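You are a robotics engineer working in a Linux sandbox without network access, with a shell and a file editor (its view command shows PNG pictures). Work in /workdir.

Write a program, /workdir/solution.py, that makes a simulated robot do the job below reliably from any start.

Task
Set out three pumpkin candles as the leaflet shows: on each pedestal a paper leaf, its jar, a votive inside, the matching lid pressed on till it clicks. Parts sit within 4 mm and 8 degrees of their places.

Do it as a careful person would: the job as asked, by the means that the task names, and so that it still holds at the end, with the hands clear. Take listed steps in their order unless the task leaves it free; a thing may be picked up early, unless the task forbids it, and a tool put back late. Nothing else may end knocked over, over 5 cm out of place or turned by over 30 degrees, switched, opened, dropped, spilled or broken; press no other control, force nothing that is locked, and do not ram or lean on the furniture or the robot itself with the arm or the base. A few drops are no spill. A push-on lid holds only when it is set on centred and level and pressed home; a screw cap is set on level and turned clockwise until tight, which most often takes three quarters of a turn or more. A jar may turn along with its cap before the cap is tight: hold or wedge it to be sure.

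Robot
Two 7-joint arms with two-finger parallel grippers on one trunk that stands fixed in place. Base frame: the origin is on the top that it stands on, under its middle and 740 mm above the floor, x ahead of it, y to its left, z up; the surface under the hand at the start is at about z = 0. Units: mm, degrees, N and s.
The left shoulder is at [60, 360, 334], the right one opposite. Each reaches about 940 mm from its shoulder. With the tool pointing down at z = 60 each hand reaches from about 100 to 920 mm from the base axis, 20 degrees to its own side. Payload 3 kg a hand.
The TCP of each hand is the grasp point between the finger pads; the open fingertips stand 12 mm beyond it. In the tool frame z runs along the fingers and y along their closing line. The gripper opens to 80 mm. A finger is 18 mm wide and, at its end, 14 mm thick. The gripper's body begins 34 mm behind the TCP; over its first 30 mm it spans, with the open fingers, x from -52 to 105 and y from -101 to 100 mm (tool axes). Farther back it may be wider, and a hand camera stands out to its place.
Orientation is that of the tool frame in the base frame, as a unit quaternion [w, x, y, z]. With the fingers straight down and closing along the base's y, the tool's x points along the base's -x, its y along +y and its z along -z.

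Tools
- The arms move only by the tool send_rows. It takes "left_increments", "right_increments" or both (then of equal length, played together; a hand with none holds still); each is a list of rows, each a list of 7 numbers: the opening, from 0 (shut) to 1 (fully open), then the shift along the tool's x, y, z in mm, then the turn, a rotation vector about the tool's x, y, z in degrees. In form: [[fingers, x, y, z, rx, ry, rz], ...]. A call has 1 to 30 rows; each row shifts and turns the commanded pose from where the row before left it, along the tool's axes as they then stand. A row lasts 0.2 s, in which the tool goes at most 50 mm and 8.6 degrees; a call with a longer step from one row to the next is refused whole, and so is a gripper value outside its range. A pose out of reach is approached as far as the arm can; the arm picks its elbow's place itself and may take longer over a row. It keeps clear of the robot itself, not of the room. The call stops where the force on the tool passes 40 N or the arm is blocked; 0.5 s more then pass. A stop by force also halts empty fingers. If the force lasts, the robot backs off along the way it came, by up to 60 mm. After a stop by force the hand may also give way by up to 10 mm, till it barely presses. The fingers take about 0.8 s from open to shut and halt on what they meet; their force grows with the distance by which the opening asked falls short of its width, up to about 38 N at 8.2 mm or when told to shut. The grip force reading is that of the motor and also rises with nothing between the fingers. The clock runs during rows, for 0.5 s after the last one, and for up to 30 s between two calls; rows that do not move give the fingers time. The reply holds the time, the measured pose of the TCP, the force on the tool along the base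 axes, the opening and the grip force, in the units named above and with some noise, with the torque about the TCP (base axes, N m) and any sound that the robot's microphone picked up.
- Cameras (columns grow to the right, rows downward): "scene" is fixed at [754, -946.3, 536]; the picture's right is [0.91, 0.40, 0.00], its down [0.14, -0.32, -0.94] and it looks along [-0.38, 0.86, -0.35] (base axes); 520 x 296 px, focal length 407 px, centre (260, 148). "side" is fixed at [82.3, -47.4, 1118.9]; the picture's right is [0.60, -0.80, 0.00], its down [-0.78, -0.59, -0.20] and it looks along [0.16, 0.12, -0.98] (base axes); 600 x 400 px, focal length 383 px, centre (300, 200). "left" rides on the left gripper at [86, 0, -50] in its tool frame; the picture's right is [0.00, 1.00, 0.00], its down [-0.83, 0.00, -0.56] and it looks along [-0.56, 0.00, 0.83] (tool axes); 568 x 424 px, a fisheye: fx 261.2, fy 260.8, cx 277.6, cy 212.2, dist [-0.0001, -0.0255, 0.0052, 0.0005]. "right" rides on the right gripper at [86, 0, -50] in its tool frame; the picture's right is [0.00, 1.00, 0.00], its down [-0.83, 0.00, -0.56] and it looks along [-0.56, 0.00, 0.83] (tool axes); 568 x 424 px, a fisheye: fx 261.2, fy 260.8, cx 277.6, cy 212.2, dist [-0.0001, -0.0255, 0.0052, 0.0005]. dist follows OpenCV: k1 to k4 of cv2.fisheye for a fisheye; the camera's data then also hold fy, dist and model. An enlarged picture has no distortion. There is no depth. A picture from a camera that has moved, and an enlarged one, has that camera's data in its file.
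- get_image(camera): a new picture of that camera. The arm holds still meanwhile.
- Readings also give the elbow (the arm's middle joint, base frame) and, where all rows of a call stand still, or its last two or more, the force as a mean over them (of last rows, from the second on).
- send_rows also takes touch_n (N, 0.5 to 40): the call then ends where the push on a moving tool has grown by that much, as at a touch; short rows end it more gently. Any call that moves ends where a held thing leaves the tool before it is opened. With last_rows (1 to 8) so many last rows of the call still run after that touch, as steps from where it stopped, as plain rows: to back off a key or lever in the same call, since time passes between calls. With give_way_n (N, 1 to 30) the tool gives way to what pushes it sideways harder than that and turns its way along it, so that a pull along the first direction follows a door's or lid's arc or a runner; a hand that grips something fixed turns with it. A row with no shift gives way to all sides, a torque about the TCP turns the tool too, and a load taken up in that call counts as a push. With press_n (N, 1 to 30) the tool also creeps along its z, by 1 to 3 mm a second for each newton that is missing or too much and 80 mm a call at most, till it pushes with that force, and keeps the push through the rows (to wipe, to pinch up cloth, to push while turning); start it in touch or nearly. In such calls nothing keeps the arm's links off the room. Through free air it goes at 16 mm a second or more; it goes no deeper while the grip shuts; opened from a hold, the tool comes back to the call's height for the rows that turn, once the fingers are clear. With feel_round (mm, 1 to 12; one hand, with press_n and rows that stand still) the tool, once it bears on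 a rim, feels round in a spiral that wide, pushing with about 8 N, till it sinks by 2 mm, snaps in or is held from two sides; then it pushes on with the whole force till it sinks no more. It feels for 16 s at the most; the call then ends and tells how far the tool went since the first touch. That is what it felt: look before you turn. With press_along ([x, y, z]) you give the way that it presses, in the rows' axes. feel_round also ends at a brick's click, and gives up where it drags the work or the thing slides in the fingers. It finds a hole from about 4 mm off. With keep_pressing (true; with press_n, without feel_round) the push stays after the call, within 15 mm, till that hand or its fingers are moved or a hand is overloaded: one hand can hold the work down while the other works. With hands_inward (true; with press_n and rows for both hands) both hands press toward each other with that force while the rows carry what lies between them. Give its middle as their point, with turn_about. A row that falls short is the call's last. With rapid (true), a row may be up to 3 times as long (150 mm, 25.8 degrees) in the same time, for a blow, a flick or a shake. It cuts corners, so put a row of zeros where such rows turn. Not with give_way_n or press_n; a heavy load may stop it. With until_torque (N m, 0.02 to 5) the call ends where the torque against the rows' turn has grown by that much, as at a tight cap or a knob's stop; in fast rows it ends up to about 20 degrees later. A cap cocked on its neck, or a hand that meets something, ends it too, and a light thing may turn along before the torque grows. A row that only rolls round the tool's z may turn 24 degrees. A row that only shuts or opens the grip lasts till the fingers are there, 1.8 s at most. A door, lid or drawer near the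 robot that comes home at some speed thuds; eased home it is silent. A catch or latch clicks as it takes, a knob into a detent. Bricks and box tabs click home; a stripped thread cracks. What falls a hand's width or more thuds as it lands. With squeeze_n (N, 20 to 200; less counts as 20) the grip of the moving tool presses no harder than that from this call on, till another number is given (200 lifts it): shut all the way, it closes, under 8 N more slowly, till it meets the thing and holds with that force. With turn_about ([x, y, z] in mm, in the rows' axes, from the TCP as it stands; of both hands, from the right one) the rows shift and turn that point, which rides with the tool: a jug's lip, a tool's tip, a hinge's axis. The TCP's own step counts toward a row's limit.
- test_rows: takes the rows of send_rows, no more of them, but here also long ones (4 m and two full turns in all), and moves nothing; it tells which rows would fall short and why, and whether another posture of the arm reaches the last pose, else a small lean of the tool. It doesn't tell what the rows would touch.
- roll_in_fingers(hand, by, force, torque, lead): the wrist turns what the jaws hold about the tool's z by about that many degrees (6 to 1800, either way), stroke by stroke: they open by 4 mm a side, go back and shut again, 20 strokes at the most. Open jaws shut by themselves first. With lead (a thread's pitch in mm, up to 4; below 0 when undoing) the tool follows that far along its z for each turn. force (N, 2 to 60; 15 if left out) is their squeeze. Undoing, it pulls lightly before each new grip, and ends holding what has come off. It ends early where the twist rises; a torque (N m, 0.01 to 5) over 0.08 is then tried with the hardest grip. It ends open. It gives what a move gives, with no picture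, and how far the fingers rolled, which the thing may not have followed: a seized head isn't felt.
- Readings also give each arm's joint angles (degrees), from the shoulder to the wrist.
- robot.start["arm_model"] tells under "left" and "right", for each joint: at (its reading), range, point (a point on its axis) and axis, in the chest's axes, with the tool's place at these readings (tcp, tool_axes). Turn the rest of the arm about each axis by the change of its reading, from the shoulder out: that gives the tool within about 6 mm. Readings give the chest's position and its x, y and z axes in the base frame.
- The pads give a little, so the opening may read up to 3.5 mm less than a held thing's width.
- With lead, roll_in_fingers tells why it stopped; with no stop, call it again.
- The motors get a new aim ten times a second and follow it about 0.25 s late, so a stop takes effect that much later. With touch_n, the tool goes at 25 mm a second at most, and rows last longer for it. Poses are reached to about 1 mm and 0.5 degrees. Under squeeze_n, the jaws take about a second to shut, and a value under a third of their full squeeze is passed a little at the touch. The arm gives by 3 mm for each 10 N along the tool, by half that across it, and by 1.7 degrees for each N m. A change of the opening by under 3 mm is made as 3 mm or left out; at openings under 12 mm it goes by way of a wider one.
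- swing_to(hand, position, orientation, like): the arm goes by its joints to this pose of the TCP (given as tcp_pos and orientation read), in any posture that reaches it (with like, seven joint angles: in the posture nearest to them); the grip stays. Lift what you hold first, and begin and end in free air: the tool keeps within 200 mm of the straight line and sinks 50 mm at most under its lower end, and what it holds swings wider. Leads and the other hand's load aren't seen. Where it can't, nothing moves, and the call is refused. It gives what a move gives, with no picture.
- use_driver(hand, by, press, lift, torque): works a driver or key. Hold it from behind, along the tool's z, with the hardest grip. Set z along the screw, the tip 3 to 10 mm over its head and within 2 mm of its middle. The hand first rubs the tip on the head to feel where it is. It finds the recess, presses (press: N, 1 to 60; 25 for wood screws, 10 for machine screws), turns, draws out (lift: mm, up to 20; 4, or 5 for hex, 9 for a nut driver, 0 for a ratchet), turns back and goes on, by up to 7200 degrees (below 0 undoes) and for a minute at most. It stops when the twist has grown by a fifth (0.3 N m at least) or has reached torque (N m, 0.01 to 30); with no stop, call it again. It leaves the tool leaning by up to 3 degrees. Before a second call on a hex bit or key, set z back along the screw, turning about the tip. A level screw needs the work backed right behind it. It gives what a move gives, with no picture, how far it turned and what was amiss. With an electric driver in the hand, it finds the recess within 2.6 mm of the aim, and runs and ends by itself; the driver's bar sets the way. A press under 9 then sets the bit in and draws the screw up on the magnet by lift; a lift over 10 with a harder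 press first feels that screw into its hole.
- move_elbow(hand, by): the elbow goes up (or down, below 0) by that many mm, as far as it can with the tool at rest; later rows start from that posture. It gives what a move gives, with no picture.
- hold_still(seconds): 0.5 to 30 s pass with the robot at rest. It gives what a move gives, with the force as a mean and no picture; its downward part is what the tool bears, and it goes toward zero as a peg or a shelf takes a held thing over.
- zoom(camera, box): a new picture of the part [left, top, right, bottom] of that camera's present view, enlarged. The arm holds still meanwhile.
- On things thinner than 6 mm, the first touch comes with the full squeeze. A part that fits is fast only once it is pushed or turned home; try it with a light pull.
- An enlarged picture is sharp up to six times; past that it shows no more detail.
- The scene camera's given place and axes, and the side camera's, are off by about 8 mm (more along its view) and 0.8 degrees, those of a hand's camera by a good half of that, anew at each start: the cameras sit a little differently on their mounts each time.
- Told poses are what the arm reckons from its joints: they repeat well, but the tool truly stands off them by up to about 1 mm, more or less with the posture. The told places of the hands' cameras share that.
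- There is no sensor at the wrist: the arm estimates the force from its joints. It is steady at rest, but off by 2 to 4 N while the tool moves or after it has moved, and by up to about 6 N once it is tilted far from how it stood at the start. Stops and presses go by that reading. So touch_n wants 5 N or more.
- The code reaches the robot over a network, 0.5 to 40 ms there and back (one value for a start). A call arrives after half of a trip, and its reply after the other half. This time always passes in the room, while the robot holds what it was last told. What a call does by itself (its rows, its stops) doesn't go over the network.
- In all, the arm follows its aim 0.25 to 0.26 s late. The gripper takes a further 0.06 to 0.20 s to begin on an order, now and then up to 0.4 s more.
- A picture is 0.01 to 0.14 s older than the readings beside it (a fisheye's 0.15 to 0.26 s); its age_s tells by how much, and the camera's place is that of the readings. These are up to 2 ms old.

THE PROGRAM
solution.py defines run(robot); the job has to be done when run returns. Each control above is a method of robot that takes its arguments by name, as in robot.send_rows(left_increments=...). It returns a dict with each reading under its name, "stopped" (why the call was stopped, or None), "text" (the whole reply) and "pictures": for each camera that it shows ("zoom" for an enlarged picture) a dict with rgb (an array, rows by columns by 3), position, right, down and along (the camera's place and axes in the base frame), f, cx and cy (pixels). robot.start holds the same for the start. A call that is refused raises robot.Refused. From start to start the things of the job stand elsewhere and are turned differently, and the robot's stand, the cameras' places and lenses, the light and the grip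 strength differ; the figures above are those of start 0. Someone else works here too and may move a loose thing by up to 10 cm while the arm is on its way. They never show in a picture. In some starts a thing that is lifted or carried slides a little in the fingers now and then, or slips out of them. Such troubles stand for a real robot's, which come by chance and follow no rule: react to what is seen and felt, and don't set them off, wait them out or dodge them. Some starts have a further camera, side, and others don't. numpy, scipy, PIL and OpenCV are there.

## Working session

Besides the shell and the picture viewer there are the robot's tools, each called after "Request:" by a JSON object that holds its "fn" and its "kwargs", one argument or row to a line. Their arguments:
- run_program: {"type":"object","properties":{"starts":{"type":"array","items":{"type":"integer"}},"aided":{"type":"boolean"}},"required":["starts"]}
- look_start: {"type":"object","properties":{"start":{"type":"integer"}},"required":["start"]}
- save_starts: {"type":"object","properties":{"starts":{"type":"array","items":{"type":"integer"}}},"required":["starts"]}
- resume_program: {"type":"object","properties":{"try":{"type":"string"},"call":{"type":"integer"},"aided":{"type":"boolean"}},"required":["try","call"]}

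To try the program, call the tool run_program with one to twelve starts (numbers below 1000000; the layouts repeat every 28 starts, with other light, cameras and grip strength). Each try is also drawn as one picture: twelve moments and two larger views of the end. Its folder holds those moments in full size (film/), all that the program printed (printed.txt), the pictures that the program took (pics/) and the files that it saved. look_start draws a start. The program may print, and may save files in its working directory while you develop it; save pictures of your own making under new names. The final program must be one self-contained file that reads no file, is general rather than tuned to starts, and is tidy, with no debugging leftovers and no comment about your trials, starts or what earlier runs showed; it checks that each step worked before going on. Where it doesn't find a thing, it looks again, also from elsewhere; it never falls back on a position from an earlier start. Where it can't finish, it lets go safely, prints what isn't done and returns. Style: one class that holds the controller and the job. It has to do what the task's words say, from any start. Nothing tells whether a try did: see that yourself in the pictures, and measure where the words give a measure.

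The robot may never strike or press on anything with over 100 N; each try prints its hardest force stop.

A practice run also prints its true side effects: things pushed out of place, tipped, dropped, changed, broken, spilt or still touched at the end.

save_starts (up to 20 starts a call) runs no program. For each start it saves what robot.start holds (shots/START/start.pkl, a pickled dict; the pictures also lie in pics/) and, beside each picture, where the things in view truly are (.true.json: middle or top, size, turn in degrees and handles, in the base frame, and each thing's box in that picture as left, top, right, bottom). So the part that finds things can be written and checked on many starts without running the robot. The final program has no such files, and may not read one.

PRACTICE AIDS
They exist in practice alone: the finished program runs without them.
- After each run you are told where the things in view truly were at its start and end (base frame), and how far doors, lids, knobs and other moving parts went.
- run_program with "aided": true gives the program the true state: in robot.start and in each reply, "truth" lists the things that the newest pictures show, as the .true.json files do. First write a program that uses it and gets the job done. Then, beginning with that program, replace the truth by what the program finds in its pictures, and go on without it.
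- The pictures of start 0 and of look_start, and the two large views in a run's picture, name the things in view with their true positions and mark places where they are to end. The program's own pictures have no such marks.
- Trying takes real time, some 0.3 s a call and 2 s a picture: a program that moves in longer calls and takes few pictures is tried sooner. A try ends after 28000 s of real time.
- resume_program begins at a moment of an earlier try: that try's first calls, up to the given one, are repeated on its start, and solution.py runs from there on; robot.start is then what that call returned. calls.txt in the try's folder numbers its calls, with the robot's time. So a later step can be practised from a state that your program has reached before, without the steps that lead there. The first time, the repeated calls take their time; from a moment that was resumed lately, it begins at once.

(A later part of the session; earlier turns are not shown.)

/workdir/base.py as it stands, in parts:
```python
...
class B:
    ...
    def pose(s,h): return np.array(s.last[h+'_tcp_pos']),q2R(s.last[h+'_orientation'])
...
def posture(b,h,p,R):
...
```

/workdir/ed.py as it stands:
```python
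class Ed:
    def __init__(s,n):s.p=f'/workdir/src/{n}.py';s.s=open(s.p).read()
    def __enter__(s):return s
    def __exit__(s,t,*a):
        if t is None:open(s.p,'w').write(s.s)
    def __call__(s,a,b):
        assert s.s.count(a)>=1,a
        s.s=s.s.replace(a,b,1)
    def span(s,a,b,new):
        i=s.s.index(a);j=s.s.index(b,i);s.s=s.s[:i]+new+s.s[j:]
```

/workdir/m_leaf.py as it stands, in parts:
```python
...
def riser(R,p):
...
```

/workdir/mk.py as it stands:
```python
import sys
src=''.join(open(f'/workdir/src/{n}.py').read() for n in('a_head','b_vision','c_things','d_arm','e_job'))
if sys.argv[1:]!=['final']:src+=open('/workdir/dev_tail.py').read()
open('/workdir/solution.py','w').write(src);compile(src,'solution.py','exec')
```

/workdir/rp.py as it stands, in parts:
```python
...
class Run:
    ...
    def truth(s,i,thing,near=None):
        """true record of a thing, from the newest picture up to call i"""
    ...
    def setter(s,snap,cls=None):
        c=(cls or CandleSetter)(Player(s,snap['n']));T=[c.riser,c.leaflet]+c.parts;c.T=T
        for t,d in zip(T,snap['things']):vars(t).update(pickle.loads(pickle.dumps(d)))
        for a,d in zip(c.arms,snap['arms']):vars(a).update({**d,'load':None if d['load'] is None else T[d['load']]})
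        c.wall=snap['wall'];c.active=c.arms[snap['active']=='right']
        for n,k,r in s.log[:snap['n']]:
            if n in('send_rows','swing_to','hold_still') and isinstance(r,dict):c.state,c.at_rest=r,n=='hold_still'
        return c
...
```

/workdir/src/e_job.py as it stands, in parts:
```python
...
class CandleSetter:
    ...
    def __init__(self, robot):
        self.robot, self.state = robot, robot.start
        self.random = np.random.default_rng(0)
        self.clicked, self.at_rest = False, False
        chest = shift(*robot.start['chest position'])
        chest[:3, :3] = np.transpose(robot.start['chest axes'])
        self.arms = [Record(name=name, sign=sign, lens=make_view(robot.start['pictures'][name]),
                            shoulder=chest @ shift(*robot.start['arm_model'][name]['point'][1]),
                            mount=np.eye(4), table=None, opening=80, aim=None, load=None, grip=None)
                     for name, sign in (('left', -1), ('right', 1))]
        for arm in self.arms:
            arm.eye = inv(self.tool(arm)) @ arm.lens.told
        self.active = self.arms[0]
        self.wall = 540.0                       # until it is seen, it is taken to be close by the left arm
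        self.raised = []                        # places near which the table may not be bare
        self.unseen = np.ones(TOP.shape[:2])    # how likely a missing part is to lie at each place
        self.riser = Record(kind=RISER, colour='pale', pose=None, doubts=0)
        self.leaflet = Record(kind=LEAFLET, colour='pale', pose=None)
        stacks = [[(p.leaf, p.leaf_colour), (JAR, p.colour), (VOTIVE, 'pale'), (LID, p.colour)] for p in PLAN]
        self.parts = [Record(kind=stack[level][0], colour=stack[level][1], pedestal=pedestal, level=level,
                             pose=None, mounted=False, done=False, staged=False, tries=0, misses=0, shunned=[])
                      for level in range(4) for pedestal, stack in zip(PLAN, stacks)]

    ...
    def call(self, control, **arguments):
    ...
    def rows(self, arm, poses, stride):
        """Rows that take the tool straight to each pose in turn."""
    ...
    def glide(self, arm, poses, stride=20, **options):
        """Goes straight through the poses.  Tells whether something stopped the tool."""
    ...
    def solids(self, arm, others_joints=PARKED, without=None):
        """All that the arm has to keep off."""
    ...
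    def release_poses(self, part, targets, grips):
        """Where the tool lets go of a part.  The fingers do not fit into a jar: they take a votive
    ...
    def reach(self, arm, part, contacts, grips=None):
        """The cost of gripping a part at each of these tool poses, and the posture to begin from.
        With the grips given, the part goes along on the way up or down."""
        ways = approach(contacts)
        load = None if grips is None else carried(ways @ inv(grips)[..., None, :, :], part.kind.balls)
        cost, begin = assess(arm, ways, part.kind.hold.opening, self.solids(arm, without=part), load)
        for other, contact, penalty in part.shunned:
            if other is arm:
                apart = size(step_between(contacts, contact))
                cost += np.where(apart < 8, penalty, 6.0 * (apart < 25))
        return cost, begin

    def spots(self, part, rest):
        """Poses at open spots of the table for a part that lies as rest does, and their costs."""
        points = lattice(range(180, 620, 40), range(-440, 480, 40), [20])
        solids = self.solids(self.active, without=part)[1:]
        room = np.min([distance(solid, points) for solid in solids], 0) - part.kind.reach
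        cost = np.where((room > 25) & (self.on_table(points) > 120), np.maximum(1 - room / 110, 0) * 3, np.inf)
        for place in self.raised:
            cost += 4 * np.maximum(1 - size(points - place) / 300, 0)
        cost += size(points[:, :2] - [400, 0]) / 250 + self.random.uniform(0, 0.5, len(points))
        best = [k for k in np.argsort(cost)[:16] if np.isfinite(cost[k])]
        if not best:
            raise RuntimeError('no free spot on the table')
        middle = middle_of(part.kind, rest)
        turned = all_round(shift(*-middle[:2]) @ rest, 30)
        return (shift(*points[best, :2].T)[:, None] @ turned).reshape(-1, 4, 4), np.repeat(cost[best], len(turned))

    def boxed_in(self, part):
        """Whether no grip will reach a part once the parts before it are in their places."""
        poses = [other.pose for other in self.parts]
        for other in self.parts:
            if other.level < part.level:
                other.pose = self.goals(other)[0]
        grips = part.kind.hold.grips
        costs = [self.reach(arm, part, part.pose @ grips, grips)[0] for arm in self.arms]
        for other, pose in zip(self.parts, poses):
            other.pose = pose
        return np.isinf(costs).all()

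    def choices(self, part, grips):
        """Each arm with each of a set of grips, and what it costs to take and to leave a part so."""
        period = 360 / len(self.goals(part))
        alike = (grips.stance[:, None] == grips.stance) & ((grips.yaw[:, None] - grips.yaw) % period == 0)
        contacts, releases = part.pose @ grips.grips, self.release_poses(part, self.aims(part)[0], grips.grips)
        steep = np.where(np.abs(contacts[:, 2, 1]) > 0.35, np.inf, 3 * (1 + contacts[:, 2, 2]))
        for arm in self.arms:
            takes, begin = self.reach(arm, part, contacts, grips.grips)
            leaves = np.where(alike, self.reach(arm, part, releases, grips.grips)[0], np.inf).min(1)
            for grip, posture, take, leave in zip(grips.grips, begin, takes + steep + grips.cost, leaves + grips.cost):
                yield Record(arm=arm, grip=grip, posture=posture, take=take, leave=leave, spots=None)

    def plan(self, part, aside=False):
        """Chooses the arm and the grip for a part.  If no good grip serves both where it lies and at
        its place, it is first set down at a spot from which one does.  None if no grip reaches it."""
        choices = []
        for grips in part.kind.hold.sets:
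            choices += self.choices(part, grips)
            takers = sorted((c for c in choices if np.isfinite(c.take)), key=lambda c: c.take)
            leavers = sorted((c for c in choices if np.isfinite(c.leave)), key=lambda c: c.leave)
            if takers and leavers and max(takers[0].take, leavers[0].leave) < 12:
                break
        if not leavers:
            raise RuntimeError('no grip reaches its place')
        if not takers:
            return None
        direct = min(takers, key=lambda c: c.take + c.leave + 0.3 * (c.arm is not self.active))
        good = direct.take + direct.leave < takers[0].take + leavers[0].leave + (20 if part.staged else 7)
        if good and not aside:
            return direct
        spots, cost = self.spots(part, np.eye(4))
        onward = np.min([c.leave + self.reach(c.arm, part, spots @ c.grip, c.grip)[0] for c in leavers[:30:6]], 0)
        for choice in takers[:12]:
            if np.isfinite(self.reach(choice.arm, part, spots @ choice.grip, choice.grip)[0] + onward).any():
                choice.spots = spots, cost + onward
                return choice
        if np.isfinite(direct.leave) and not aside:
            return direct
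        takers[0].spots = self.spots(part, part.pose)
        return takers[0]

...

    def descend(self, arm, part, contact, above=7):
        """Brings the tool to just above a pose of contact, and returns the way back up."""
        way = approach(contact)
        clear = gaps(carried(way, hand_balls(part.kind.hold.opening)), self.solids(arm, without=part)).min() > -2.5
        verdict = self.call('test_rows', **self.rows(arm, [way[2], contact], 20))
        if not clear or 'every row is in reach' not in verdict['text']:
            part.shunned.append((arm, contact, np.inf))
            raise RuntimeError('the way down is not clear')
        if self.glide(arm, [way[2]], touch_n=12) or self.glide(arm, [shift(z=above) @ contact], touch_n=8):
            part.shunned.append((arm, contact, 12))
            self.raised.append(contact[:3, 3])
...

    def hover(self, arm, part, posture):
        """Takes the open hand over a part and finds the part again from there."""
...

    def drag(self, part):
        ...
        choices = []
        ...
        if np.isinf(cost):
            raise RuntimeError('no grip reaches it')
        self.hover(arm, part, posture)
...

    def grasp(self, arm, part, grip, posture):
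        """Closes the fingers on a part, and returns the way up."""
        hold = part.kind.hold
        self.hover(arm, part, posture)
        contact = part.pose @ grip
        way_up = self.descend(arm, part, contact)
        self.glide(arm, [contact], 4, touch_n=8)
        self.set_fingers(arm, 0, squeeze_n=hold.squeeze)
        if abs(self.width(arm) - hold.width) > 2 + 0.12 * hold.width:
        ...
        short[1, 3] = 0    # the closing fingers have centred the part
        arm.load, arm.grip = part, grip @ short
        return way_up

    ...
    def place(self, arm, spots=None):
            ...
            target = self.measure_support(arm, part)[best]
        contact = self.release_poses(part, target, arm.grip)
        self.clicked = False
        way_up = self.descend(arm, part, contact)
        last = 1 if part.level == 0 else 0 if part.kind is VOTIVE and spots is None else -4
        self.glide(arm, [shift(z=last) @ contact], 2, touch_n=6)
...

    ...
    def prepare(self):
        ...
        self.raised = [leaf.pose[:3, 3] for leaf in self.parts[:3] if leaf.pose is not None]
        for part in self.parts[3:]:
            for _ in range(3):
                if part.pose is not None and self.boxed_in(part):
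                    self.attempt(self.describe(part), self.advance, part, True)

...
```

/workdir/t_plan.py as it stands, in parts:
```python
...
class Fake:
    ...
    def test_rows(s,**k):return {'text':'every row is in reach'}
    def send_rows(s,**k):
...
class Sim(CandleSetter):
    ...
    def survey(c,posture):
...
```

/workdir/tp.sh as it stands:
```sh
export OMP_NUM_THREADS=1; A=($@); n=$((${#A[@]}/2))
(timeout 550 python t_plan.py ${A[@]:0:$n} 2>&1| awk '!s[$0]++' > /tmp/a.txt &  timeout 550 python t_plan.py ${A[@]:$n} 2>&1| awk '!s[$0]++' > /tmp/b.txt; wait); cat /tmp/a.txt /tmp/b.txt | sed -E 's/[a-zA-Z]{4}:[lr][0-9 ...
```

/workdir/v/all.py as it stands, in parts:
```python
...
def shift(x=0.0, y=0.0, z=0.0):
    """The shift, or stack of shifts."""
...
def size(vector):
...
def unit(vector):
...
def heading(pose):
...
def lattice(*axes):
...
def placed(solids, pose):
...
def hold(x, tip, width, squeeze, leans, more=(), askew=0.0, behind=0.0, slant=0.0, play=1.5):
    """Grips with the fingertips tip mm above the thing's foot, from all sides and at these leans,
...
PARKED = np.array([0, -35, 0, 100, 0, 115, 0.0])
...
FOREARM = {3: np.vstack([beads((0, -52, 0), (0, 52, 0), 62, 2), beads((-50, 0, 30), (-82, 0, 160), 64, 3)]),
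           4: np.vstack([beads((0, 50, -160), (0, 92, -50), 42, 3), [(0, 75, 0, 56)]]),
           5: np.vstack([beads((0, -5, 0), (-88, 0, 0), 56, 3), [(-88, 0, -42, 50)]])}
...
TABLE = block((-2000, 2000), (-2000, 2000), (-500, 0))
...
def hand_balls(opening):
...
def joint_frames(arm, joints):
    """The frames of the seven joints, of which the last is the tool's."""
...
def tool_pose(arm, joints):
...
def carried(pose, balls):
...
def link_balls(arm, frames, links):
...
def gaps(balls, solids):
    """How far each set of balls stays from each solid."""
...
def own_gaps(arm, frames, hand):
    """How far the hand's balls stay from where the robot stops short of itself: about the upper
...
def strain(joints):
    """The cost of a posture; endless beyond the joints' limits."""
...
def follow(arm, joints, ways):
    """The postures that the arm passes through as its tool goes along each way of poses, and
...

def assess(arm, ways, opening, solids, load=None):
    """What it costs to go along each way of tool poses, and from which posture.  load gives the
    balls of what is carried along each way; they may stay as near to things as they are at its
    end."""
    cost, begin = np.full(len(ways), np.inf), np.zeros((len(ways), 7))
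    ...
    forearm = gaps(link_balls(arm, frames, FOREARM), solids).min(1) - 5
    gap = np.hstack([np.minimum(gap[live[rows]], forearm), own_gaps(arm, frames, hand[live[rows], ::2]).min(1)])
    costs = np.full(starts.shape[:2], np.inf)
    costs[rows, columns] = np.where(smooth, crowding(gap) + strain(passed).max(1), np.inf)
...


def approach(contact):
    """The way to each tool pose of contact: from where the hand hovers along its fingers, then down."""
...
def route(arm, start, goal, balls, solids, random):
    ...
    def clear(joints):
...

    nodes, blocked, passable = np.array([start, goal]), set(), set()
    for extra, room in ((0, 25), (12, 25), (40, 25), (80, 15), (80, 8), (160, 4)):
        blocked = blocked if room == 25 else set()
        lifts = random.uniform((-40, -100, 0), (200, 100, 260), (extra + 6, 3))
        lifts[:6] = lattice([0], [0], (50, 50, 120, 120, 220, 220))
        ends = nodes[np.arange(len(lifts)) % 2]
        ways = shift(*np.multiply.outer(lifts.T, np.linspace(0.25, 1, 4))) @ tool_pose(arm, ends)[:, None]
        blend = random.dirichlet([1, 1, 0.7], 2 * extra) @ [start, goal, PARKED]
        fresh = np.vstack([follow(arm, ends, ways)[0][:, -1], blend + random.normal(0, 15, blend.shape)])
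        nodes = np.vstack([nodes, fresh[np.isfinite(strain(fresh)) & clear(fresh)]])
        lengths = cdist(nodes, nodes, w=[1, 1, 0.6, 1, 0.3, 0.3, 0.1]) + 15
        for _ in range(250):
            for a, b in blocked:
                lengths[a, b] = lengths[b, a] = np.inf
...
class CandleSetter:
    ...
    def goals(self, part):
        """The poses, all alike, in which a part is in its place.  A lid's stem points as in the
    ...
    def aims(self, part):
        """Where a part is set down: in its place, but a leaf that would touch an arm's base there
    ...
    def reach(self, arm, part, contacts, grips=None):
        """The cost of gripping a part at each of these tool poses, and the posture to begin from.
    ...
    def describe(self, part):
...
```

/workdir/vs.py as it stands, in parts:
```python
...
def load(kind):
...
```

```bash
cd /workdir && cat > t_tight.py <<'E'
import sys;A=sys.argv[1:];sys.argv=sys.argv[:1]
exec(open('t_plan.py').read())
for s in map(int,A):
    f=Fake(pickle.load(open(f'shots/{s}/start.pkl','rb')));c=f.c=Sim(f);c.T=truth(s);c.log=[];c.survey(None);out=[]
    def ease(p):
        g=p.kind.hold.sets[0];con=p.pose@g.grips
        cost=np.concatenate([c.reach(a,p,con,g.grips)[0]+g.cost+np.where(np.abs(con[:,2,1])>.35,np.inf,0) for a in c.arms]);return np.isfinite(cost).sum(),cost.min()
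    now=[ease(p) if not p.done else None for p in c.parts]
    for k,p in enumerate(c.parts):
        if now[k] is not None:
            e=ease(p)
            if e[0]<25 or now[k][0]<25:out.append(f'{c.describe(p)[:3]}{p.kind.name[:3]}({p.pose[0,3]:.0f},{p.pose[1,3]:.0f}) {now[k][0]}/{now[k][1]:.0f}->{e[0]}/{e[1]:.0f}')
        p.pose=c.goals(p)[0]
    print(s,'riser',c.riser.pose[:2,3].round(),round(heading(c.riser.pose)),' | '.join(out),flush=True)
E
export OMP_NUM_THREADS=1; (python t_tight.py $(seq 0 13) > /tmp/a.txt 2>&1 & python t_tight.py $(seq 14 27) > /tmp/b.txt 2>&1; wait); cat /tmp/a.txt /tmp/b.txt; nproc; sed -n 150,170p runs/027_start188/calls.txt | cut -c1-150
```

```text
0 riser [307. 115.] -82 grelea(210,399) 17/5->17/5 | oralea(89,584) 21/5->21/5 | whijar(160,246) 17/2->1/5
1 riser [345. 130.] -90 oralea(227,406) 0/inf->0/inf | blujar(148,222) 18/2->32/2
2 riser [338. 177.] -91 whijar(223,429) 25/3->22/3 | orajar(93,211) 21/4->21/4
3 riser [389. 186.] 81 orajar(135,220) 26/2->24/2
4 riser [335. 156.] -88 whijar(216,306) 1/22->0/inf | blulid(454,37) 44/0->6/1
5 riser [434. 125.] -82 
6 riser [ 326. -119.] -86 votvot(195,-292) 4/2->2/3 | oralid(258,-385) 18/4->11/5
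7 riser [ 348. -133.] -92 votvot(213,-292) 14/2->2/6 | blulid(215,-388) 21/6->8/6
8 riser [320.  94.] -90 oralea(224,443) 17/8->17/8
9 riser [297. 199.] -94 orajar(44,196) 2/5->2/5 | votvot(409,198) 54/1->18/3 | whilid(37,100) 13/4->19/4
10 riser [ 323. -106.] -89 oralea(57,200) 0/inf->0/inf | whijar(192,-345) 8/4->2/4 | orajar(101,21) 24/5->24/5 | whilid(131,-480) 7/7->7/7
11 riser [345.  80.] -90 votvot(237,179) 109/1->19/1
12 riser [366. 189.] -91 whijar(158,268) 16/2->12/2 | orajar(485,194) 32/1->4/4 | blujar(193,437) 12/4->12/4 | votvot(485,59) 69/1->20/1
13 riser [331. 225.] -91 blujar(173,211) 51/1->18/2
14 riser [347.  95.] -91 oralea(195,260) 24/7->13/9 | whilid(77,-97) 22/2->28/2
15 riser [241. 177.] 85 oralea(70,527) 10/9->11/9 | whijar(48,206) 8/6->3/7 | votvot(63,82) 12/2->8/3
16 riser [344.  60.] -90 oralea(196,275) 20/8->20/8
17 riser [351. 273.] -90 orajar(203,276) 8/1->1/8
18 riser [319. 168.] -87 blujar(189,210) 6/2->6/2
19 riser [217. 241.] -87 oralea(106,518) 18/6->18/6 | orajar(63,208) 9/4->3/7 | votvot(79,50) 2/6->0/inf | blulid(179,-234) 22/4->59/4
20 riser [341. 187.] -90 orajar(190,324) 1/4->1/7
21 riser [353. 177.] -86 whijar(183,256) 30/1->19/1
22 riser [347.  56.] -89 oralea(183,479) 0/inf->0/inf | orajar(109,221) 9/4->9/4
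23 riser [ 295. -217.] 95 oralea(80,192) 0/inf->0/inf
24 riser [321. 168.] -92 whijar(173,258) 20/2->8/2 | whilid(672,-109) 14/7->14/7
25 riser [353. 203.] -87 whijar(187,308) 6/2->2/3
26 riser [313. 177.] -93 
27 riser [358. 218.] -86 oralea(169,477) 0/inf->0/inf
1
150 199.5 s hold_still
151 199.5 s get_image
152 199.7 s zoom
153 199.9 s zoom
154 201.3 s send_rows
155 202.2 s swing_to
156 204.2 s swing_to
157 205.3 s hold_still
158 205.3 s zoom
159 205.5 s test_rows
160 210.1 s send_rows
161 211.1 s swing_to
162 212.2 s hold_still
163 212.2 s zoom
164 212.4 s test_rows
165 218.5 s swing_to
166 219.7 s swing_to
167 220.8 s hold_still
168 220.8 s get_image
169 221.0 s zoom
170 223.4 s send_rows
```

```bash
cd /workdir && cat > solution.py <<'E'
def run(robot):
    R=[[1.0,-0.155,0.052,15.089,0.13,-0.0035,0.29],[1.0,-0.154,0.087,15.089,0.13,-0.0035,0.29],[1.0,-0.152,0.122,15.089,0.13,-0.0035,0.29],[1.0,-0.151,0.157,15.089,0.13,-0.0035,0.29],[1.0,6.103,0.007,13.702,0,0,0],[1.0,6.103,0.007,13.702,0,0,0]]
    def t(name,rows):print(name,robot.test_rows(right_increments=rows)['text'][:200].replace('right hand would fall short','').replace("the arm would meet the robot's body",'MEET'))
    t('all',R)
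    fine=[[1.0]+[v/3 for v in r[1:]] for r in R for _ in range(3)]
    t('fine',fine)
    t('direct',[[1.0,12.2/6,0.4/6,87.8/6,0.09,0,0.19]]*6)
    t('down first',R[4:]+R[:4])
    t('half',R[4:5]+R[:4]+R[5:])
    r=robot.send_rows(right_increments=R[:4],touch_n=12);print(r['text'][:500],r['stopped'],r['right_tcp_pos'])
    t('rest',R[4:])
    r=robot.send_rows(right_increments=R[4:5],touch_n=12);print(r['stopped'],r['right_tcp_pos'],r['right_joint angles'])
E
```

```text
(no output)
```

Request:
{"fn": "resume_program", "kwargs": {
  "try": "027_start188",
  "call": 158,
  "aided": true
}}

```text
start 188: the program ran to its end; ended at 209 s after 8 calls; force stops 0; side effects: none; picture: runs/028_start188/film.png
truly, at the start (base frame, mm): grey candle riser middle [341.0, 187.0, 38.0], turned -90.0 degrees; red maple paper leaf middle [543.0, 497.0, 30.0], turned 10.0 degrees; white pumpkin jar middle [140.0, 179.0, 24.0], turned 21.0 degrees; votive candle middle [184.0, 54.0, 19.0], turned -81.0 degrees; orange oak paper leaf middle [311.0, 596.0, 14.0], turned -180.0 degrees; blue pumpkin jar middle [462.0, 9.0, 24.0], turned 76.0 degrees; votive candle middle [489.0, 184.0, 19.0], turned 41.0 degrees; green birch paper leaf middle [476.0, 342.0, 14.0], turned -81.0 degrees; orange pumpkin jar middle [190.0, 324.0, 24.0], turned -87.0 degrees; votive candle middle [474.0, -127.0, 19.0], turned -124.0 degrees; white jar lid middle [415.0, -208.0, 25.0], turned -33.0 degrees; blue jar lid middle [381.0, -87.0, 25.0], turned -174.0 degrees; orange jar lid middle [146.0, -118.0, 25.0], turned 30.0 degrees; leaf rest middle [427.0, 478.0, 8.0], turned -92.0 degrees; candle leaflet middle [664.0, 92.0, 133.0], turned -88.0 degrees
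truly, at the end (base frame, mm): grey candle riser middle [341.0, 187.0, 38.0], turned -90.0 degrees; red maple paper leaf middle [336.0, 323.0, 54.0], turned 165.0 degrees; white pumpkin jar middle [340.0, 322.0, 65.0], turned 20.0 degrees; votive candle middle [184.0, 54.0, 19.0], turned -81.0 degrees; orange oak paper leaf middle [340.0, 187.0, 89.0], turned -170.0 degrees; blue pumpkin jar middle [462.0, 9.0, 24.0], turned 76.0 degrees; votive candle middle [489.0, 184.0, 19.0], turned 41.0 degrees; green birch paper leaf middle [337.0, 50.0, 70.0], turned -160.0 degrees; orange pumpkin jar middle [190.0, 324.0, 24.0], turned -87.0 degrees; votive candle middle [474.0, -127.0, 19.0], turned -124.0 degrees; white jar lid middle [415.0, -208.0, 25.0], turned -33.0 degrees; blue jar lid middle [381.0, -87.0, 25.0], turned -174.0 degrees; orange jar lid middle [146.0, -118.0, 25.0], turned 30.0 degrees; leaf rest middle [427.0, 478.0, 8.0], turned -92.0 degrees
all : row 4 (row 4: MEET; short by 5.0 mm and 0.0 degrees; no clear posture reaches the last pose from here; it does with the tool turned by [-11.
fine : row 12 (row 12: MEET; short by 5.0 mm and 0.0 degrees; no clear posture reaches the last pose from here; it does with the tool turned by [-1
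direct : row 6 (row 6: MEET; short by 5.0 mm and 0.0 degrees; no clear posture reaches the last pose from here; it does with the tool turned by [-11.
down first : row 6 (row 6: MEET; short by 5.0 mm and 0.0 degrees; no clear posture reaches the last pose from here; it does with the tool turned by [-11.
half : row 5 (row 5: MEET; short by 5.0 mm and 0.0 degrees; no clear posture reaches the last pose from here; it does with the tool turned by [-11.
time_s: 208.2
left_tcp_pos: [348.1, 359.8, 670.1]
left_orientation: [-0.002, 0.0, 1.0, -0.001]
left_contact_force: [-0.3, 2.8, -1.0]
left_ft_torque: [-0.15, 0.04, -0.24]
left_gripper_width: 31.1
left_grasp_force: 0.0
left_joint angles: [1.0, -34.8, -0.5, 99.9, -0.2, 115.1, 0.4]
left_elbow: [-52.9, 363.0, 640.9]
right_tcp_pos: [190.7, 323.7, 68.9]
right_orientation: [-0.062, 0.934, -0.291, -0.197]
right_contact_force: [0.6, -2.3, 1.3]
right_ft_torque: [0.27, -0.05, -0.03]
right_gripper_width: 79. None [190.7, 323.7, 68.9]
rest every row is in reach
None [191.8, 323.6, 53.4] [31.5, 64.2, 50.8, 95.6, -36.6, 35.7, -55.7]
```

```bash
cd /workdir && cp -r src src_027 && python - <<'E'
from ed import Ed
with Ed('d_arm') as r:
    r('''def assess(arm, ways, opening, solids, load=None):
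    """What it costs to go along each way of tool poses, and from which posture.  load gives the
    balls of what is carried along each way; they may stay as near to things as they are at its
    end."""''','''def assess(arm, ways, opening, solids, load=None, daring=0):
    """What it costs to go along each way of tool poses, and from which posture.  load gives the
    balls of what is carried along each way; they may stay as near to things as they are at its
    end.  daring is taken off the margin that is kept about the robot itself."""''')
    r('''    gap = np.hstack([np.minimum(gap[live[rows]], forearm), own_gaps(arm, frames, hand[live[rows], ::2]).min(1)])
''','''    own = own_gaps(arm, frames, hand[live[rows], ::2]).min(1) + daring
    gap = np.hstack([np.minimum(gap[live[rows]], forearm), own])
''')
with Ed('e_job') as r:
    r('''                             pose=None, mounted=False, done=False, staged=False, tries=0, misses=0, shunned=[])''',
      '''                             pose=None, mounted=False, done=False, staged=False,
                             tries=0, misses=0, daring=0, shunned=[])''')
    r("self.solids(arm, without=part), load)","self.solids(arm, without=part), load, part.daring)")
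    r('''    def spots(self, part, rest):''','''    def dead_end(self, part, where='it'):
        """No grip is left: the hand may from now on be asked nearer to the robot, which has the
        last word on keeping clear of itself."""
        part.daring = min(part.daring + 9, 45)
        raise RuntimeError(f'no grip reaches {where}')

    def spots(self, part, rest):''')
    r.span('    def boxed_in(','    def choices(','''    def boxed_in(self, part, before):
        """Whether hardly a grip will reach a part once the parts before it are in their places."""
        poses = [other.pose for other in before]
        for other in before:
            other.pose = self.goals(other)[0]
        grips = part.kind.hold.grips
        costs = [self.reach(arm, part, part.pose @ grips, grips)[0] for arm in self.arms]
        for other, pose in zip(before, poses):
            other.pose = pose
        return np.isfinite(costs).sum() < 3

''')
    r("            raise RuntimeError('no grip reaches its place')","            self.dead_end(part, 'its place')")
    for _ in range(3):r("            raise RuntimeError('no grip reaches it')","            self.dead_end(part)")
    r.span('    def descend(','    def hover(','''    def passable(self, arm, part, contact):
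        """Whether the way down to a pose of contact is clear of the things and of the robot itself."""
        way = approach(contact)
        if gaps(carried(way, hand_balls(part.kind.hold.opening)), self.solids(arm, without=part)).min() < -2.5:
            return False
        return 'every row is in reach' in self.call('test_rows', **self.rows(arm, [way[2], contact], 20))['text']

    def descend(self, arm, part, *contacts):
        """Brings the tool to just above the first of these poses of contact to which the way is
        clear.  Returns that pose and the way back up."""
        contact = next((contact for contact in contacts if self.passable(arm, part, contact)), None)
        if contact is None:
            part.shunned.append((arm, contacts[0], np.inf))
            raise RuntimeError('the way down is not clear')
        way = approach(contact)
        if self.glide(arm, [way[2]], touch_n=12) or self.glide(arm, [shift(z=7) @ contact], touch_n=8):
            part.shunned.append((arm, contact, 12))
            self.raised.append(contact[:3, 3])
            self.glide(arm, [way[1], way[0]])
            raise RuntimeError('the hand met something on its way down')
        return contact, [way[2], way[0]]

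''')
    r('''        """Closes the fingers on a part, and returns the way up."""''','''        """Closes the fingers on a part, a little off their middle if there is no other room, and
        returns the way up."""''')
    r('''        contact = part.pose @ grip
        way_up = self.descend(arm, part, contact)
''','''        contact = part.pose @ grip
        sideways = unit(np.cross(contact[:3, Y], [0, 0, 1]))
        contact, way_up = self.descend(arm, part, *(shift(*sideways * off) @ contact for off in (0, 4, -4)))
''')
    r("arm.load, arm.grip = part, grip @ short","arm.load, arm.grip = part, inv(part.pose) @ contact @ short")
    r('''        contact = self.release_poses(part, target, arm.grip)
        self.clicked = False
        way_up = self.descend(arm, part, contact)
''','''        self.clicked = False
        contact, way_up = self.descend(arm, part, self.release_poses(part, target, arm.grip))
''')
    r('''        for part in self.parts[3:]:
            for _ in range(3):
                if part.pose is not None and self.boxed_in(part):
''','''        for number, part in enumerate(self.parts):
            for _ in range(4):
                if part.level and part.pose is not None and self.boxed_in(part, self.parts[:number]):
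''')
E
grep -n "dead_end" src/e_job.py; sed -i "s/c.wall=snap\['wall'\]/c.wall=snap['wall']/" rp.py; python mk.py; bash tp.sh 0 4 6 7 9 10 17 19 20 25
```

```text
415:    def dead_end(self, part, where='it'):
471:            self.dead_end(part, 'its place')
545:            self.dead_end(part)
600:            self.dead_end(part)
777:            self.dead_end(part)

== 0 orange leaf: no clear route orange leaf: no clear route OK    whiJ:r24/2>> greL:l45/6+3 oraL:l45/6+5 | cpu 49 robot 350 swings 91 
== 4 OK    whiJ:r95/22>> whiJ:l45/7+4 | cpu 24 robot 318 swings 80 
== 6 OK    votV:l15/2>> oraL:r30/6+2 | cpu 19 robot 291 swings 69 
== 7 OK    votV:l15/2>> bluL:l26/6+6 | cpu 22 robot 294 swings 68 
== 9 OK    oraJ:l45/6>> oraL:l15/6+1 whiL:r30/4>> | cpu 22 robot 325 swings 85 
== 10 OK    whiJ:l24/4>> DRAG oraL:r33/14+12 whiL:r59/8+7 | cpu 25 robot 317 swings 80 
== 17 OK    oraJ:r15/2>> | cpu 21 robot 319 swings 76 
== 19 OK    votV:l45/7>> redL:l0/1>> oraL:l45/6+4 oraJ:r30/8+2 whiL:l0/0>> whiL:r20/7+8 bluL:l26/4>> | cpu 27 robot 448 swings 131 
== 20 OK    oraJ:r24/4>> | cpu 23 robot 298 swings 70 
== 25 OK    whiJ:r24/2>> | cpu 22 robot 325 swings 88 
```

```bash
cd /workdir && cat > t_route.py <<'E'
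import sys;A=sys.argv[1:];sys.argv=sys.argv[:1]
exec(open('t_plan.py').read())
r0=route
def route(arm,start,goal,balls,solids,random):
    t=time.time()
    try:
        p=r0(arm,start,goal,balls,solids,random)
        if time.time()-t>1.5:print('slow',round(time.time()-t,1),arm.name,start.round(),goal.round(),len(p),tool_pose(arm,start)[:3,3].round(),tool_pose(arm,goal)[:3,3].round())
        return p
    except RuntimeError:
        print('FAIL',round(time.time()-t,1),arm.name,start.round(),goal.round(),tool_pose(arm,start)[:3,3].round(),tool_pose(arm,goal)[:3,3].round(),len(balls))
        pickle.dump((arm.name,start,goal,balls,[vars(s) for s in solids]),open('route.pkl','wb'));raise
for s in map(int,A):
    f=Fake(pickle.load(open(f'shots/{s}/start.pkl','rb')));c=f.c=Sim(f);c.T=truth(s);c.log=[];t=time.time();print('==',s);c.run()
    print('  ',' '.join(c.log),c.wall)
E
OMP_NUM_THREADS=1 python t_route.py 0
```

```text
== 0
orange leaf: no clear route
orange leaf: no clear route
orange leaf: no clear route
orange leaf: no clear route
All three candles are set out.
   whiJ:r24/2>> redL:l15/1+1 greL:l45/6+3 oraL:l45/6+5 oraL:l0/3+1 whiJ:r0/0+1 oraJ:l0/0+0 bluJ:r0/0+0 votV:r0/1+2 votV:l0/1+2 votV:l15/1+2 whiL:r0/2+0 oraL:r15/1+0 bluL:r16/3+1 765.0
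```

```bash
cd /workdir && sed -i 's/^for s in map(int,A):/import lib;lib.route=route\nfor s in map(int,A):/' t_route.py && OMP_NUM_THREADS=1 python t_route.py 0
```

```text
== 0
FAIL 6.9 left [  5.  23. -94. 164.  50.  74.  -3.] [ 39. -14.  15. 165. -75.  40. -43.] [107. 566. 106.] [329. 122. 172.] 53
orange leaf: no clear route
FAIL 7.0 left [  5.  23. -94. 164.  50.  74.  -3.] [ 39. -14.  15. 165. -75.  40. -43.] [107. 566. 106.] [329. 122. 172.] 53
orange leaf: no clear route
FAIL 9.0 left [  5.  23. -94. 164.  50.  74.  -3.] [43. 54. 27. 84. 31. 49. 69.] [107. 566. 106.] [ 278. -333.   97.] 53
orange leaf: no clear route
FAIL 8.0 left [  5.  23. -94. 164.  50.  74.  -3.] [43. 54. 27. 84. 31. 49. 69.] [107. 566. 106.] [ 278. -333.   97.] 53
orange leaf: no clear route
slow 1.6 left [  5.  23. -94. 164.  50.  74.  -3.] [43. 57. 26. 78. 30. 54. 69.] 6 [107. 566. 106.] [ 318. -333.   97.]
All three candles are set out.
   whiJ:r24/2>> redL:l15/1+1 greL:l45/6+3 oraL:l45/6+5 oraL:l0/3+1 whiJ:r0/0+1 oraJ:l0/0+0 bluJ:r0/0+0 votV:r0/1+2 votV:l0/1+2 votV:l15/1+2 whiL:r0/2+0 oraL:r15/1+0 bluL:r16/3+1 765.0
```

```bash
cd /workdir && cat > t_route2.py <<'E'
import sys;sys.argv=sys.argv[:1]
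exec(open('t_plan.py').read())
f=Fake(pickle.load(open(f'shots/0/start.pkl','rb')));c=f.c=Sim(f)
n,start,goal,balls,S=pickle.load(open('route.pkl','rb'));S=[Record(**s) for s in S];arm=c.arms[n=='right']
def cl(q):
    fr=joint_frames(arm,q);h=carried(fr[:,-1],balls);g1=gaps(h,S);g2=gaps(link_balls(arm,fr,FOREARM),S);o=own_gaps(arm,fr,h)
    return g1,g2,o,fr
g1,g2,o,fr=cl(np.array([start,goal]))
for g in(g1,g2):print([(int(k),int(g[0,k])) for k in np.argsort(g[0])[:5]])
print(o,len(S));print(fr[0,:,:3,3],fr[0,-1])
for d in[(0,0,50),(0,0,150),(0,0,250),(100,0,0),(100,0,100),(0,80,0),(0,80,100),(150,50,50)]:
    W=shift(*np.multiply.outer(d,np.linspace(.125,1,8)))@tool_pose(arm,start)
    q,s=follow(arm,start[None],W[None]);g1,g2,o,fr=cl(q[0]);print(d,s,q[0,-1].round(),g1.min(1).round(),g1.min(0).argmin(),g2.min(),o.min(0))
E
OMP_NUM_THREADS=1 python t_route2.py
```

```text
[(58, 15), (1, 35), (0, 65), (7, 86), (9, 93)]
[(1, 24), (0, 100), (2, 100), (3, 100), (5, 100)]
[[ 79.4 163.3]
 [443.3 246.9]] 59
[[ 60.1 360.  334.1]
 [ 60.1 360.  334.1]
 [ 60.1 360.  334.1]
 [185.6 432.5 626.8]
 [ 50.4 629.  314.8]
 [ 50.4 629.  314.8]
 [106.7 566.3 106.3]] [[  0.5  -0.7   0.5 106.7]
 [ -0.5  -0.7  -0.5 566.3]
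 [  0.7  -0.   -0.7 106.3]
 [  0.    0.    0.    1. ]]
(0, 0, 50) [ True] [  19.   34. -112.  164.   48.   87.   -2.] [22. 28. 34. 36. 36. 36. 36. 36.] 58 24.22967529296875 [ 45.9 163.3]
(0, 0, 150) [ True] [  28.   48. -130.  159.   41.  107.    1.] [34. 36. 36. 36. 36. 36. 36. 36.] 58 24.22967529296875 [ 24.7 163.3]
(0, 0, 250) [ True] [  30.   52. -141.  150.   34.  122.    5.] [36. 36. 36. 36. 36. 36. 36. 36.] 1 24.22967529296875 [ 24.2 163.3]
(100, 0, 0) [ True] [ 23.  24. -94. 164.  64.  74.   6.] [15. 15. 15. 15. 15. 15. 15. 15.] 58 24.22967529296875 [ 82.7 154.5]
(100, 0, 100) [ True] [  42.   45. -120.  163.   59.   99.   12.] [28. 36. 36. 36. 36. 36. 36. 36.] 58 24.22967529296875 [ 41.8 154.5]
(0, 80, 0) [ True] [-19.  25. -73. 150.  49.  77.   0.] [ 15.  15.   6.  -4. -14. -24. -34. -44.] 1 -55.770323753356934 [ 87.  192.8]
(0, 80, 100) [ True] [  12.   29. -109.  149.   43.   93.    5.] [ 26.  16.   6.  -4. -14. -24. -34. -44.] 1 -55.770323753356934 [ 76.4 192.8]
(150, 50, 50) [ True] [ 29.  28. -99. 154.  64.  83.  16.] [ 22.  23.  17.  11.   4.  -2.  -8. -14.] 1 -25.770322799682617 [ 84.1 174.4]
```

```bash
cd /workdir && cat > t_route3.py <<'E'
# collects hard route problems: from/to tight grips
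import sys;A=sys.argv[1:];sys.argv=sys.argv[:1]
exec(open('t_plan.py').read())
rng=np.random.default_rng(1);P=[]
for s in range(28):
    f=Fake(pickle.load(open(f'shots/{s}/start.pkl','rb')));c=f.c=Sim(f);c.T=truth(s);c.log=[];c.survey(None)
    for p in c.parts:
        if p.done or min(size(p.pose[:2,3]-a.shoulder[:2,3]) for a in c.arms)>260:continue
        C=[x for x in c.choices(p,p.kind.hold.sets[0]) if np.isfinite(x.take)]
        C=sorted(C,key=lambda x:x.take)[:12]
        for x in [C[k] for k in rng.permutation(len(C))[:2]]:
            cost,begin=c.reach(x.arm,p,c.release_poses(p,c.aims(p),x.grip),x.grip)
            goal=begin[cost.argmin()] if np.isfinite(cost.min()) else PARKED
            balls=np.vstack([hand_balls(p.kind.hold.width),carried(inv(x.grip),p.kind.balls)])
            S=c.solids(x.arm,without=p)+placed([TABLE],shift(z=50))
            P.append((s,dict(name=x.arm.name,sign=x.arm.sign,shoulder=x.arm.shoulder),x.posture,goal,balls,[vars(q) for q in S]))
n,start,goal,balls,S=pickle.load(open('route.pkl','rb'));P.append((0,dict(name='left',sign=-1,shoulder=c.arms[0].shoulder),start,goal,balls,S))
pickle.dump(P,open('routes.pkl','wb'));print(len(P))
E
cat > t_route4.py <<'E'
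from lib import *
P=pickle.load(open('routes.pkl','rb'));T=[];bad=[];L=[]
idx=list(map(int,sys.argv[2:])) or range(len(P))
for k in idx:
  s,a,start,goal,balls,S=P[k]
  for seed in range(int(sys.argv[1])):
    t=time.time()
    try:p=route(Record(**a),start,goal,balls,[Record(**q) for q in S],np.random.default_rng(seed));L.append((len(p),np.abs(np.diff(p,axis=0)).max(1).sum()))
    except RuntimeError:p=None
    T.append(time.time()-t)
    if p is None or T[-1]>1:bad.append(f"{k}(L{s}):{'FAIL' if p is None else len(p)}/{T[-1]:.1f}")
print(len(T),'mean',round(np.mean(T),2),'hops,len',np.mean(L,0),' '.join(bad))
E
export OMP_NUM_THREADS=1; python t_route3.py && python t_route4.py 1
```

```text
143
143 mean 0.1 hops,len [ 2.4 92.6] 2(L0):FAIL/7.7 21(L4):3/1.9 142(L0):5/1.3
```

```bash
cd /workdir && export OMP_NUM_THREADS=1; python t_route4.py 6 2 21 142; python - <<'E'
from ed import Ed
with Ed('d_arm') as r:
    r.span("    nodes, blocked, passable = np.array","        for _ in range(250):",'''    nodes, blocked, passable = np.array([start, goal]), set(), set()
    for extra, room in ((0, 25), (12, 25), (40, 25), (40, 15), (60, 15), (60, 8), (80, 8), (80, 4)):
        tight = nodes[random.choice(np.ravel([(0, 1), *blocked]), 2 * extra)]
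        blocked = blocked if room == 25 else set()
        lifts = random.uniform((-40, -100, 0), (200, 100, 260), (extra + 6, 3))
        lifts[:6] = lattice([0], [0], (50, 50, 120, 120, 220, 220))
        ends = nodes[np.arange(len(lifts)) % 2]
        ways = shift(*np.multiply.outer(lifts.T, np.linspace(0.25, 1, 4))) @ tool_pose(arm, ends)[:, None]
        blend = np.vstack([random.dirichlet([1, 1, 0.7], 2 * extra) @ [start, goal, PARKED], tight])
        fresh = np.vstack([follow(arm, ends, ways)[0][:, -1], blend + random.normal(0, 15, blend.shape)])
        nodes = np.vstack([nodes, fresh[np.isfinite(strain(fresh)) & clear(fresh)]])
        lengths = cdist(nodes, nodes, w=[1, 1, 0.6, 1, 0.3, 0.3, 0.1]) ** (1 if extra < 40 else 2) + 15
''')
E
python t_route4.py 6 2 21 142; python t_route4.py 1
```

```text
18 mean 3.95 hops,len [  4.1 176.2] 2(L0):FAIL/7.6 2(L0):FAIL/7.2 2(L0):FAIL/7.5 2(L0):FAIL/8.1 2(L0):FAIL/8.2 2(L0):FAIL/8.5 21(L4):3/1.9 21(L4):4/1.5 142(L0):5/1.3 142(L0):FAIL/7.3 142(L0):FAIL/7.0 142(L0):5/1.8
18 mean 0.96 hops,len [  8.8 234.1] 2(L0):10/1.1 2(L0):13/2.8 2(L0):11/1.8 2(L0):11/2.2 142(L0):14/1.5 142(L0):15/1.1
143 mean 0.04 hops,len [ 2.6 93.7] 142(L0):14/1.5
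```

```bash
cd /workdir && export OMP_NUM_THREADS=1; python - <<'E'
from ed import Ed
with Ed('d_arm') as r:
    r("cdist(nodes, nodes, w=[1, 1, 0.6, 1, 0.3, 0.3, 0.1]) ** (1 if extra < 40 else 2) + 15","(cdist(nodes, nodes, w=[1, 1, 0.6, 1, 0.3, 0.3, 0.1]) + 15) ** (1 if extra < 40 else 3)")
    r('''    clear.  The clearance asked for grows with the distance from both ends."""''','''    clear.  The clearance asked for grows with the distance from both ends.  Where long steps are
    blocked, more postures are tried near them and short steps are preferred."""''')
E
python t_route4.py 12 2 21 142; python t_route4.py 1; python mk.py
```

```text
36 mean 1.1 hops,len [  8.6 223.2] 2(L0):10/1.2 2(L0):11/2.8 2(L0):10/1.9 2(L0):9/2.6 2(L0):12/1.8 2(L0):12/2.0 21(L4):4/1.1 21(L4):4/1.1 21(L4):4/1.0 21(L4):8/1.2 142(L0):15/2.1 142(L0):14/1.1 142(L0):13/3.3 142(L0):16/1.0 142(L0):13/2.0
143 mean 0.06 hops,len [ 2.6 93.7] 142(L0):15/2.1
```

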